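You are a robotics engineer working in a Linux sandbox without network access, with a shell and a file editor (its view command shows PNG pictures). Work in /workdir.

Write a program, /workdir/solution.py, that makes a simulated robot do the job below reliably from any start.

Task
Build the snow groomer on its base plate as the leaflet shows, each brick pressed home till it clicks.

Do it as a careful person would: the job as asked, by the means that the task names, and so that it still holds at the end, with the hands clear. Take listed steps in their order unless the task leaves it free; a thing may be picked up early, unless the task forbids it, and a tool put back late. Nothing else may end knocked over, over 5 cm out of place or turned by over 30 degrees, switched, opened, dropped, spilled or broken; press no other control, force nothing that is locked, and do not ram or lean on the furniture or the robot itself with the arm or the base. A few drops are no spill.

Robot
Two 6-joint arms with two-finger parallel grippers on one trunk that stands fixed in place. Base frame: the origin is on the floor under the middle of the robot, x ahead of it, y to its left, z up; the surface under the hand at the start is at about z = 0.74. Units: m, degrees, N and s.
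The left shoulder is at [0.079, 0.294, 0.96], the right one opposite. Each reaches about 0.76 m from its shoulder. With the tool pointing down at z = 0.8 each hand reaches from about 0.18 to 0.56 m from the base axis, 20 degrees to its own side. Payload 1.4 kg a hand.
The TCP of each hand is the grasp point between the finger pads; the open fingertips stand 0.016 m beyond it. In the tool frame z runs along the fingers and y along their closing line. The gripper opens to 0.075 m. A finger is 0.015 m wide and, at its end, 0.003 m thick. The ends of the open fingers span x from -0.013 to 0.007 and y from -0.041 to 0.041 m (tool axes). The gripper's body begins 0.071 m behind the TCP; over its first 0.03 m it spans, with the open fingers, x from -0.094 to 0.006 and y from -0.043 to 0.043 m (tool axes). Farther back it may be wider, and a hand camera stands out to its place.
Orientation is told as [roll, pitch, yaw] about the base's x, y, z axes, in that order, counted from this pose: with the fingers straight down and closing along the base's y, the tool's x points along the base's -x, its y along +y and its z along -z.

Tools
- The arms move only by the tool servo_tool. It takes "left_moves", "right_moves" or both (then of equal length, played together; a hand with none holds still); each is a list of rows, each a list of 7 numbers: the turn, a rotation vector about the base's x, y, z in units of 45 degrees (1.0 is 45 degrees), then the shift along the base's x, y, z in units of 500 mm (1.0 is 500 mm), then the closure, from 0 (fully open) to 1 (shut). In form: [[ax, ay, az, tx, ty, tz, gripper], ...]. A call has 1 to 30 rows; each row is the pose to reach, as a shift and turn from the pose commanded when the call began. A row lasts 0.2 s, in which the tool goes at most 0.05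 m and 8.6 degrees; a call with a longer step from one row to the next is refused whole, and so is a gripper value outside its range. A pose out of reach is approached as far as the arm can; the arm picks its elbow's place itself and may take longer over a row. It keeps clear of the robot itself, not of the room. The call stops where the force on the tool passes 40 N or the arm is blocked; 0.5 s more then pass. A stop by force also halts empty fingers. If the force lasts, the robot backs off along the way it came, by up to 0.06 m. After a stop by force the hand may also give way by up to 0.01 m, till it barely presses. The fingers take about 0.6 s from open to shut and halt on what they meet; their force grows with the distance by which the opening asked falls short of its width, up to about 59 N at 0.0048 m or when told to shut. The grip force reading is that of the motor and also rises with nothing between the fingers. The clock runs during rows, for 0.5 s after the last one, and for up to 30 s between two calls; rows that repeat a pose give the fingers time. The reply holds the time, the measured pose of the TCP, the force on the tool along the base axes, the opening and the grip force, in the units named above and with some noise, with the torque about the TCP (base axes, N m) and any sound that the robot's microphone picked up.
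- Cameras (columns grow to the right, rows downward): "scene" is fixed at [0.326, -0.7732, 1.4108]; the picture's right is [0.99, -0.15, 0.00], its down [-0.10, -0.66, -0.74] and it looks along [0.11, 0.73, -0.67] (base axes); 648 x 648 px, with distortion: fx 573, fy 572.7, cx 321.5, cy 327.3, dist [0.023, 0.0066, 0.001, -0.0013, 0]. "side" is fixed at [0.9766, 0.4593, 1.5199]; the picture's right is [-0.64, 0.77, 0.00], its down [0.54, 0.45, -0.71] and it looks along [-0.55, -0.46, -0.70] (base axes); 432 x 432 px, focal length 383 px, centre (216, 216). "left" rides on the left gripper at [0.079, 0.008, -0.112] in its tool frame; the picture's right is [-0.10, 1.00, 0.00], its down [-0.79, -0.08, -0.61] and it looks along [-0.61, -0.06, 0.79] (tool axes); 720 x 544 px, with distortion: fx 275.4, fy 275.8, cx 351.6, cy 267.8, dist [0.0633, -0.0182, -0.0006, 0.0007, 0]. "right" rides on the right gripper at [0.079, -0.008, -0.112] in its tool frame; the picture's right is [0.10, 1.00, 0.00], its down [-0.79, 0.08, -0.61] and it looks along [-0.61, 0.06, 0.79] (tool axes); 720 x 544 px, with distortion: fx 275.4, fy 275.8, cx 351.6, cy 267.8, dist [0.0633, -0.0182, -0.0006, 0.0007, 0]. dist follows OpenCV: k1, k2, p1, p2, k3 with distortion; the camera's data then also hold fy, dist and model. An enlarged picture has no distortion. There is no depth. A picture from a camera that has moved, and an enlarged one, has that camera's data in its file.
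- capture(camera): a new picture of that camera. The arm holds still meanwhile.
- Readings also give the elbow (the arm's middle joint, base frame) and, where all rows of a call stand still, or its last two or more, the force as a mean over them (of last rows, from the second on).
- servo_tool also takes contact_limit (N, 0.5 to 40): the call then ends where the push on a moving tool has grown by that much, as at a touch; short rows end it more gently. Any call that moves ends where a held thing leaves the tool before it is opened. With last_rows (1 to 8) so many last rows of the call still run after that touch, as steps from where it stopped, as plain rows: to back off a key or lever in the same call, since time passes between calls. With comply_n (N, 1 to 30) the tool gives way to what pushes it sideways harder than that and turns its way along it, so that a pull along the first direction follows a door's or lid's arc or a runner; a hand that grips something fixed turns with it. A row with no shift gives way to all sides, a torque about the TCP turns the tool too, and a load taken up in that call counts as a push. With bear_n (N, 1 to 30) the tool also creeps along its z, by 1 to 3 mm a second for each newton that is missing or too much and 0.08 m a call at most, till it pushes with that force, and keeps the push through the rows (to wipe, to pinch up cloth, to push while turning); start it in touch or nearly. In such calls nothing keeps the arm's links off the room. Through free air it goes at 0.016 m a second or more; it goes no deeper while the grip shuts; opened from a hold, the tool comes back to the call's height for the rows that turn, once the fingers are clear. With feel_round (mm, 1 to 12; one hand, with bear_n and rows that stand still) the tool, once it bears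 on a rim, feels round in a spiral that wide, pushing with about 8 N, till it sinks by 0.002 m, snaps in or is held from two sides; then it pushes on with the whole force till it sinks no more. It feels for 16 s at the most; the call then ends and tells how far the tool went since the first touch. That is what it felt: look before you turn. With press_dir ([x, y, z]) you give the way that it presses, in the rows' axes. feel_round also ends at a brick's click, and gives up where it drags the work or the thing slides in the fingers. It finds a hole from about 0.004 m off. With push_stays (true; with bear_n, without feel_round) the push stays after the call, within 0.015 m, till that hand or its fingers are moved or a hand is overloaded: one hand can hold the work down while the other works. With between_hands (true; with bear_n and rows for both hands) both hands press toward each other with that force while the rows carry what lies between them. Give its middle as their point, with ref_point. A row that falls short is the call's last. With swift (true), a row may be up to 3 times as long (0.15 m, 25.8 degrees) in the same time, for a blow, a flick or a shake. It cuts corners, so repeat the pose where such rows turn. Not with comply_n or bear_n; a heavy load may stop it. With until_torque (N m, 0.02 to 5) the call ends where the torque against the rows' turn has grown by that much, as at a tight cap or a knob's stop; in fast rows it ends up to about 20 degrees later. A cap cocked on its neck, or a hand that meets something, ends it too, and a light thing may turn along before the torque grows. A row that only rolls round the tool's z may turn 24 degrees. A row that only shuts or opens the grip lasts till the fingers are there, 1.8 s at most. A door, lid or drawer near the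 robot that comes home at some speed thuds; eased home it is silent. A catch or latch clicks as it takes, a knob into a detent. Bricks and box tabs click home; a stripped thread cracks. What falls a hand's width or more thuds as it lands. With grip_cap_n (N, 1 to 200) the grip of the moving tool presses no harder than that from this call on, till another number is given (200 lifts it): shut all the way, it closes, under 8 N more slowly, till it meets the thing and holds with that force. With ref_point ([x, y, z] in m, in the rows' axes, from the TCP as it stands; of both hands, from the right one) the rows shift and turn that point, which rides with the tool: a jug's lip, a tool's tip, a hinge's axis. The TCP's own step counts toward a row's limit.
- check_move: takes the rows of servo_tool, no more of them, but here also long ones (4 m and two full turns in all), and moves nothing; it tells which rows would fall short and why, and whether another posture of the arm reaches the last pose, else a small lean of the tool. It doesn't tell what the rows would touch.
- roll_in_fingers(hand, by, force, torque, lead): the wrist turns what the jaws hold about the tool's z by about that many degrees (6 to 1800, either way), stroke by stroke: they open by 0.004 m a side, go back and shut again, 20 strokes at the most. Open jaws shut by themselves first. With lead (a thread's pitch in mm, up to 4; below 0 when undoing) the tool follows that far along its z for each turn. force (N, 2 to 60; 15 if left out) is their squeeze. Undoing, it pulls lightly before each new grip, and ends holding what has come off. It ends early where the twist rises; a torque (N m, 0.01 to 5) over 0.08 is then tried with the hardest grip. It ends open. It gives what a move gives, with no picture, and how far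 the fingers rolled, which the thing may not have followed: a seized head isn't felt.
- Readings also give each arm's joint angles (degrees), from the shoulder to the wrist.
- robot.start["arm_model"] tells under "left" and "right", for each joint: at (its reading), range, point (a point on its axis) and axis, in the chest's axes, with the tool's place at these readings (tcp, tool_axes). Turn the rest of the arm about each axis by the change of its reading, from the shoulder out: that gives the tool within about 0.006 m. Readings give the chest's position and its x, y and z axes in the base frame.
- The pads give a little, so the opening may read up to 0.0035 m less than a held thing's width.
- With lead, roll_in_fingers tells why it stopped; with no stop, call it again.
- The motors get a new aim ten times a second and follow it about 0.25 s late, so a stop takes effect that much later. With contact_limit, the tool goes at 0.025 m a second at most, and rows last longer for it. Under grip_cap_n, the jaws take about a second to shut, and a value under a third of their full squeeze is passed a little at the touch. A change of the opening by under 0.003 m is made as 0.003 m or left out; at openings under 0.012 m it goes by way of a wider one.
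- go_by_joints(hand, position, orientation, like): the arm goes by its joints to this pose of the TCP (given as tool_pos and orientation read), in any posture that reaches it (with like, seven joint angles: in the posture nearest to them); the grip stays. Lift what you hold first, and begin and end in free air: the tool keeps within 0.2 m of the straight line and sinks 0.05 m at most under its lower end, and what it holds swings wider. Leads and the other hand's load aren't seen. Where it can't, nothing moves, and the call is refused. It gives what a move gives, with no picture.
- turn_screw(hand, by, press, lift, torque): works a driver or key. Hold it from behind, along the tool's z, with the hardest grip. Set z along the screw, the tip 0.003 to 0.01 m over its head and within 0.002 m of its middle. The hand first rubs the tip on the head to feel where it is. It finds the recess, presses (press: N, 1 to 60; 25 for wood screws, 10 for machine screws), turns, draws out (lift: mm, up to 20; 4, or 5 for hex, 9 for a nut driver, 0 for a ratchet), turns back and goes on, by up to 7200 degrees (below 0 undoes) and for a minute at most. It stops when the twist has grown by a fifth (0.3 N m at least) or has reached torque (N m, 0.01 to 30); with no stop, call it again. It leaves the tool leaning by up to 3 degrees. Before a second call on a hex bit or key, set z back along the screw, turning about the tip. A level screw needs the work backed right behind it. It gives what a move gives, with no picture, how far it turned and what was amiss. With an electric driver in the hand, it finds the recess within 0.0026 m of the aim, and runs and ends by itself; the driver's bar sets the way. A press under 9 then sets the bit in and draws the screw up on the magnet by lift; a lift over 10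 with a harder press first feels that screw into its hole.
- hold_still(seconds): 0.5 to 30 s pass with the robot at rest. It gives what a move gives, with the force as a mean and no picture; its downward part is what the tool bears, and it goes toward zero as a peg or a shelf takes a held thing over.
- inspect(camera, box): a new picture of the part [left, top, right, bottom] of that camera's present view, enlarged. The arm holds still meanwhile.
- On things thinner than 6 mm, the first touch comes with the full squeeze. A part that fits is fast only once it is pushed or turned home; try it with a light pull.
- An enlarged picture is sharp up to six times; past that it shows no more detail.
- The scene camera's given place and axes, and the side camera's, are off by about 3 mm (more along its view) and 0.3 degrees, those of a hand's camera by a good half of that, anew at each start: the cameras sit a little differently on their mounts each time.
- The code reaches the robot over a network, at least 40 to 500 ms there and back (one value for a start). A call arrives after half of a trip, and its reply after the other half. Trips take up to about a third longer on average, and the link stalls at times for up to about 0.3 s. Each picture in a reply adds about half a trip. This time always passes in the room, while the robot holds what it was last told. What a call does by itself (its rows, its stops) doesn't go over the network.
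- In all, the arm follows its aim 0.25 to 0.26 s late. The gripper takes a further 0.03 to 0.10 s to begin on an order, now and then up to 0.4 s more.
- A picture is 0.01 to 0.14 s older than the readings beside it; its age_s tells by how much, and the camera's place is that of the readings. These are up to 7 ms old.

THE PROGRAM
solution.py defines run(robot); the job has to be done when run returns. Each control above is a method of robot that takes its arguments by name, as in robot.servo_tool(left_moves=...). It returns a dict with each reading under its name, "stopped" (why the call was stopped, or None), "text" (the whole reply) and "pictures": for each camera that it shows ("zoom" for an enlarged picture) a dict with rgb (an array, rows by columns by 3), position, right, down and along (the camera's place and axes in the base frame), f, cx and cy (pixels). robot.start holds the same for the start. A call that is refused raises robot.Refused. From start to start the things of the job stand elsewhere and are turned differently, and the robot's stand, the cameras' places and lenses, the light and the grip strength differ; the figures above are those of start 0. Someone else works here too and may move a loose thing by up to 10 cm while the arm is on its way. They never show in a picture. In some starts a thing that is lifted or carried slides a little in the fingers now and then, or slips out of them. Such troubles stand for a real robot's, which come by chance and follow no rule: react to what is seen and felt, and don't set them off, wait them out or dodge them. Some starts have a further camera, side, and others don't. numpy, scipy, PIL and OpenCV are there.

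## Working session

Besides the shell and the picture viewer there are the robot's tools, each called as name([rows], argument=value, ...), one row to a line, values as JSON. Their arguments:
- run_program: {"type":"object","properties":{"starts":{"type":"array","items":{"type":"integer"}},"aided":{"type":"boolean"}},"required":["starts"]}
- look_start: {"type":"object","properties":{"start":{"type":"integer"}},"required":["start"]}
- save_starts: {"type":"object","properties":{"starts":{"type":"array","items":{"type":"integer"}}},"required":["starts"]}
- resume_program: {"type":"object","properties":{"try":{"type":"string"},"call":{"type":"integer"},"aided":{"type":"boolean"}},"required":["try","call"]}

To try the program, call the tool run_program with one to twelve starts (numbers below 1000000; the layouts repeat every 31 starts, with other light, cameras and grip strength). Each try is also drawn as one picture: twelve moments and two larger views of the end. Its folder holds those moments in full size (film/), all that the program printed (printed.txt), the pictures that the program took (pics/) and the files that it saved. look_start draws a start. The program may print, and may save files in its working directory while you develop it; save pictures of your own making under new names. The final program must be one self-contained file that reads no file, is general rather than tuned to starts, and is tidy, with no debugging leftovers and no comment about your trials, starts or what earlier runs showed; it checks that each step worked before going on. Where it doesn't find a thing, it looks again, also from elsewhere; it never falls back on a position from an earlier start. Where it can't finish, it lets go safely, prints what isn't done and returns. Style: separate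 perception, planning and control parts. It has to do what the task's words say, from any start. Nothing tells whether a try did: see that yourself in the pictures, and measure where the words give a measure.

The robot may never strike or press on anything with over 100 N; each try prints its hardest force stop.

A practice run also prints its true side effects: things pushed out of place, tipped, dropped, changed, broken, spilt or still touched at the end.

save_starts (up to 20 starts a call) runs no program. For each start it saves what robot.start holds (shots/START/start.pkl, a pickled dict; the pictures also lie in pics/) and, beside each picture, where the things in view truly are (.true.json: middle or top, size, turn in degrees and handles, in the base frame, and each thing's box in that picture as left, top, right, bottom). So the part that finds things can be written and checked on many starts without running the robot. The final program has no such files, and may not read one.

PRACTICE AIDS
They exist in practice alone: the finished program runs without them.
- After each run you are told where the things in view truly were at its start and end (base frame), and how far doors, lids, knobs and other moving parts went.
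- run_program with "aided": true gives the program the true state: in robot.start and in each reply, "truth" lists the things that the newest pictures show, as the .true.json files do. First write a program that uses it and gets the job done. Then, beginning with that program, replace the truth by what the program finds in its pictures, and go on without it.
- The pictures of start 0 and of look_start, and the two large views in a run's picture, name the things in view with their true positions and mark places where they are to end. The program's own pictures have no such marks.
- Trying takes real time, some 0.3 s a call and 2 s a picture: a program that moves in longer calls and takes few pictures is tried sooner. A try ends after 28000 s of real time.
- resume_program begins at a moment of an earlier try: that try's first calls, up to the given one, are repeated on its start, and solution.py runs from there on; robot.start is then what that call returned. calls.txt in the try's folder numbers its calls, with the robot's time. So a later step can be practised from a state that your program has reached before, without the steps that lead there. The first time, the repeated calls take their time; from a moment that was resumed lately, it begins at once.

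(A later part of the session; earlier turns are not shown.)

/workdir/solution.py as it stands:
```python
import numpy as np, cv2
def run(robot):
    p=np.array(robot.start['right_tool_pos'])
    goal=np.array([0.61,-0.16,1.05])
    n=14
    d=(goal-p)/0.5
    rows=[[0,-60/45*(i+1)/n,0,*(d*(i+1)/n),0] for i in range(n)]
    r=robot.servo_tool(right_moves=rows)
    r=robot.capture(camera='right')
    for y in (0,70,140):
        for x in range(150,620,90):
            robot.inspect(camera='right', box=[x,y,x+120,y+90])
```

View /workdir/view/rect_a.png

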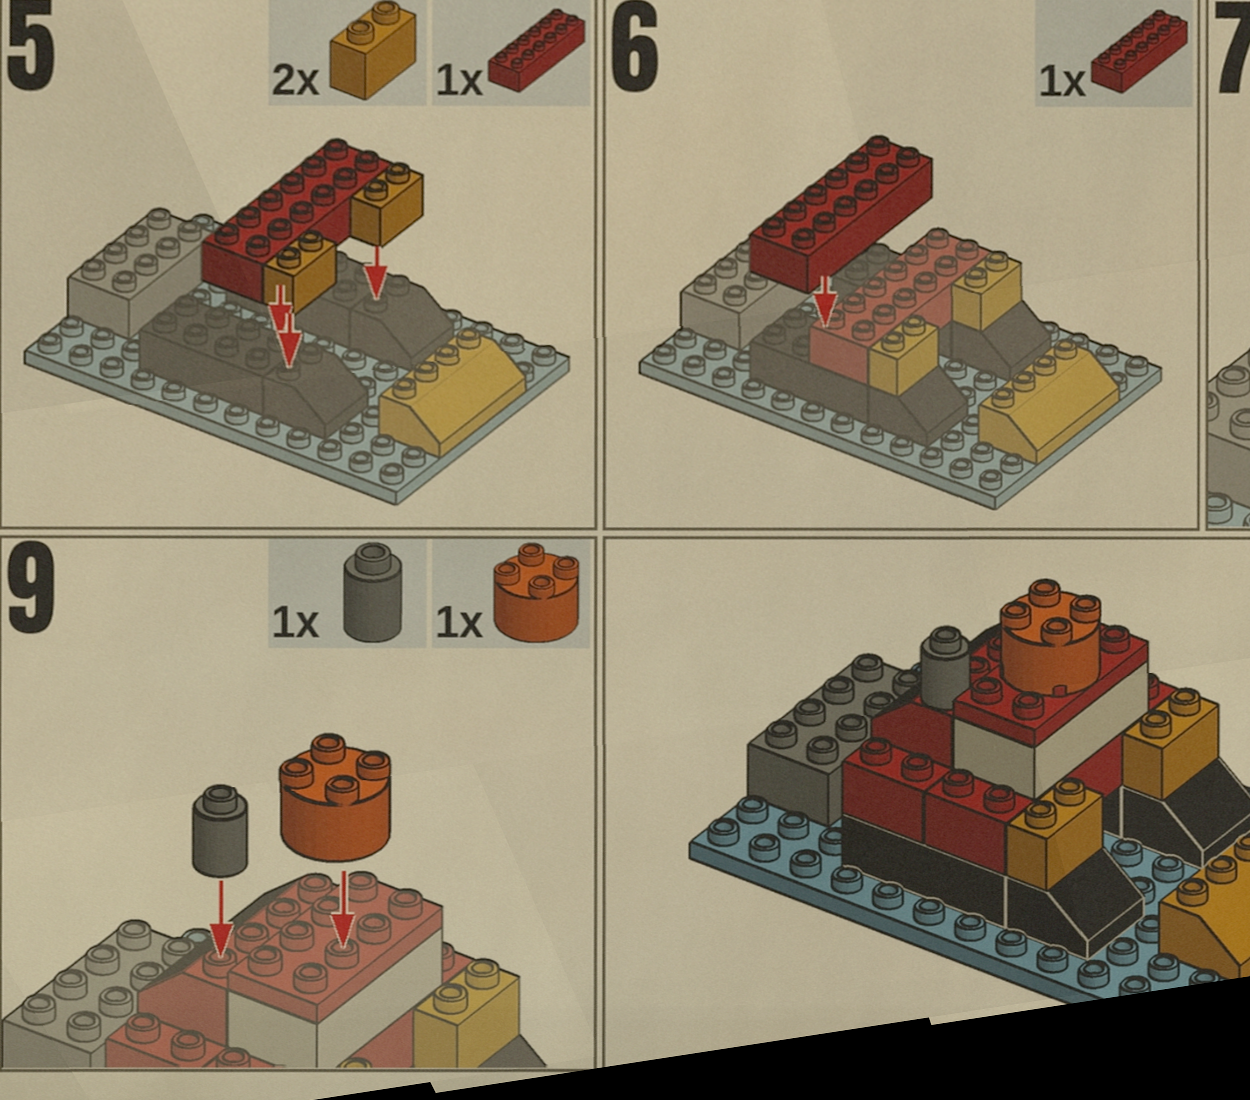

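View /workdir/view/rect_b.png

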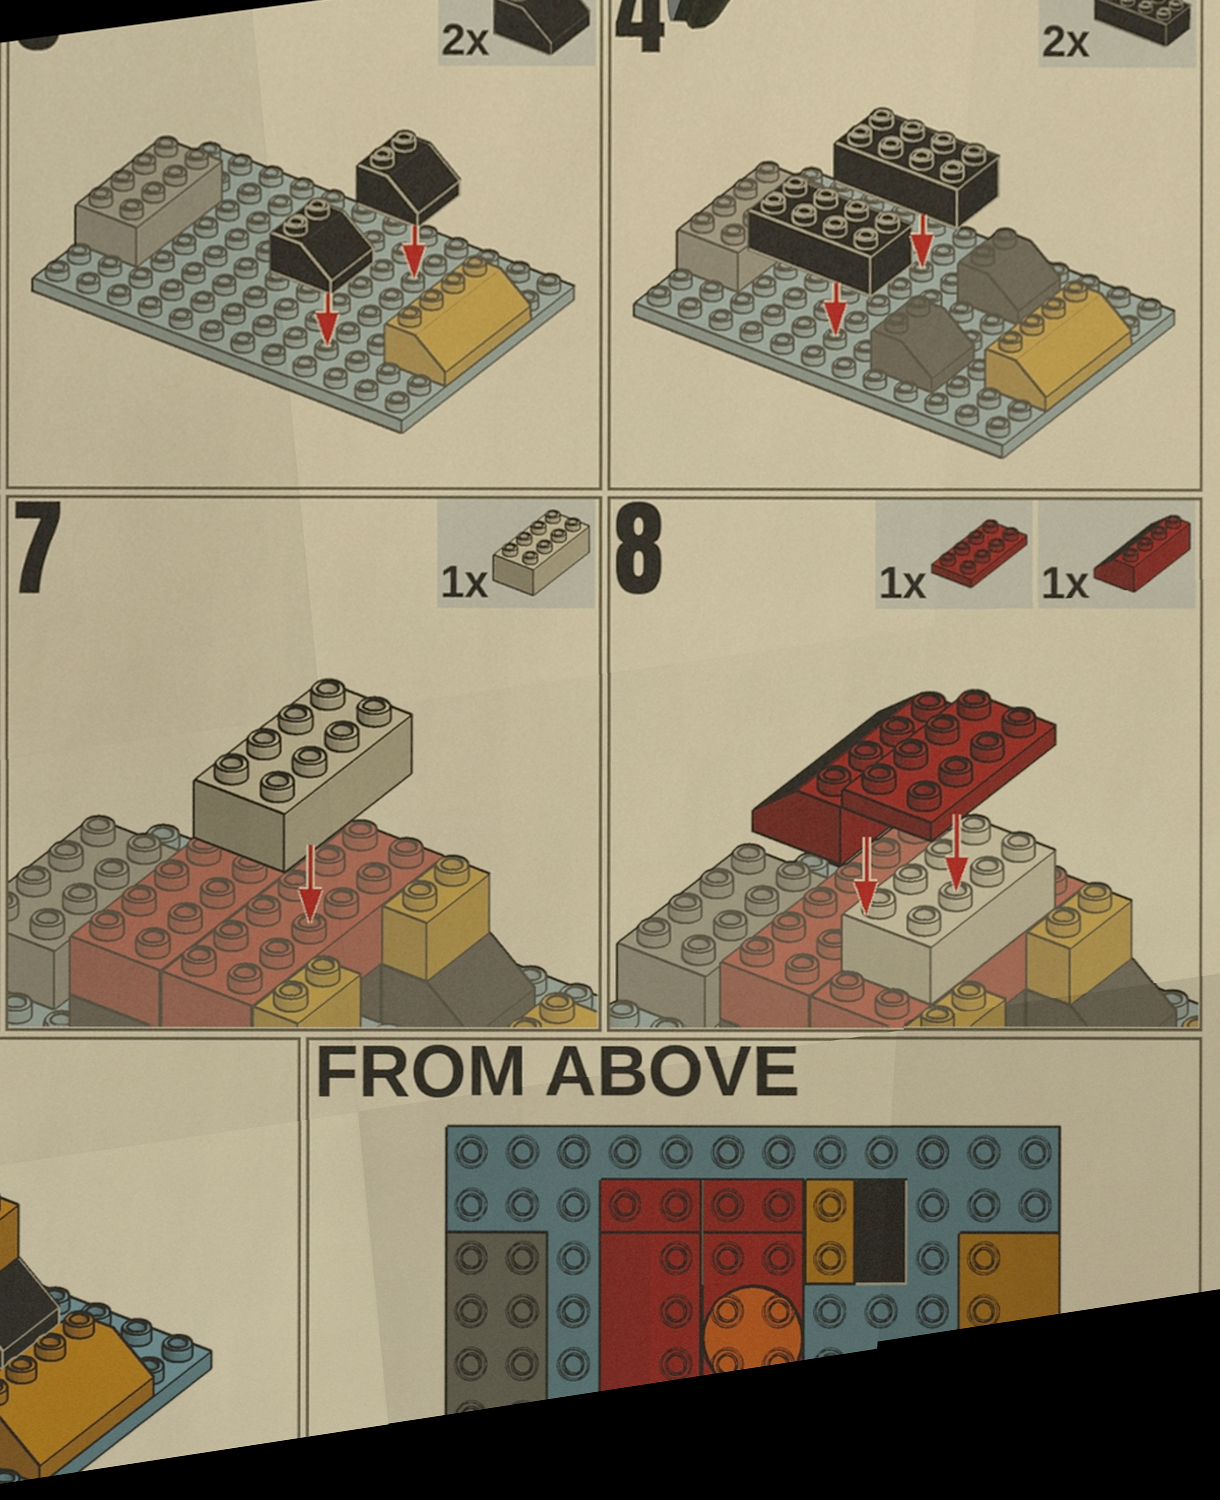

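View /workdir/view/rect_c.png

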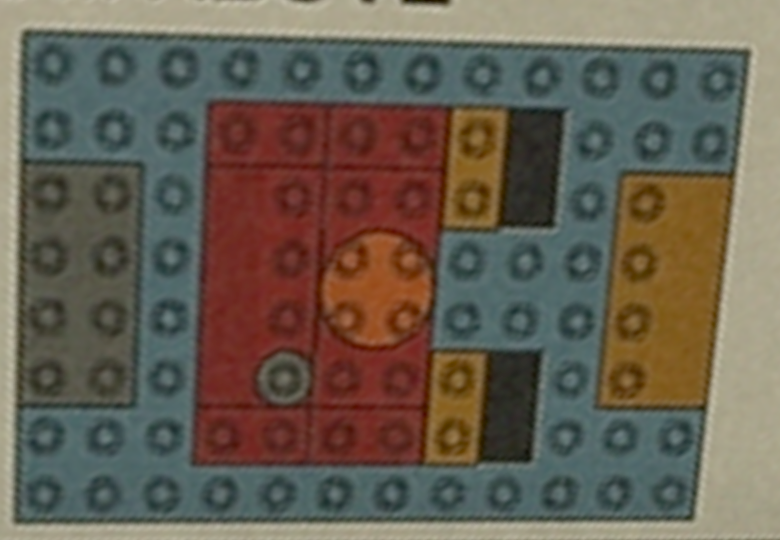

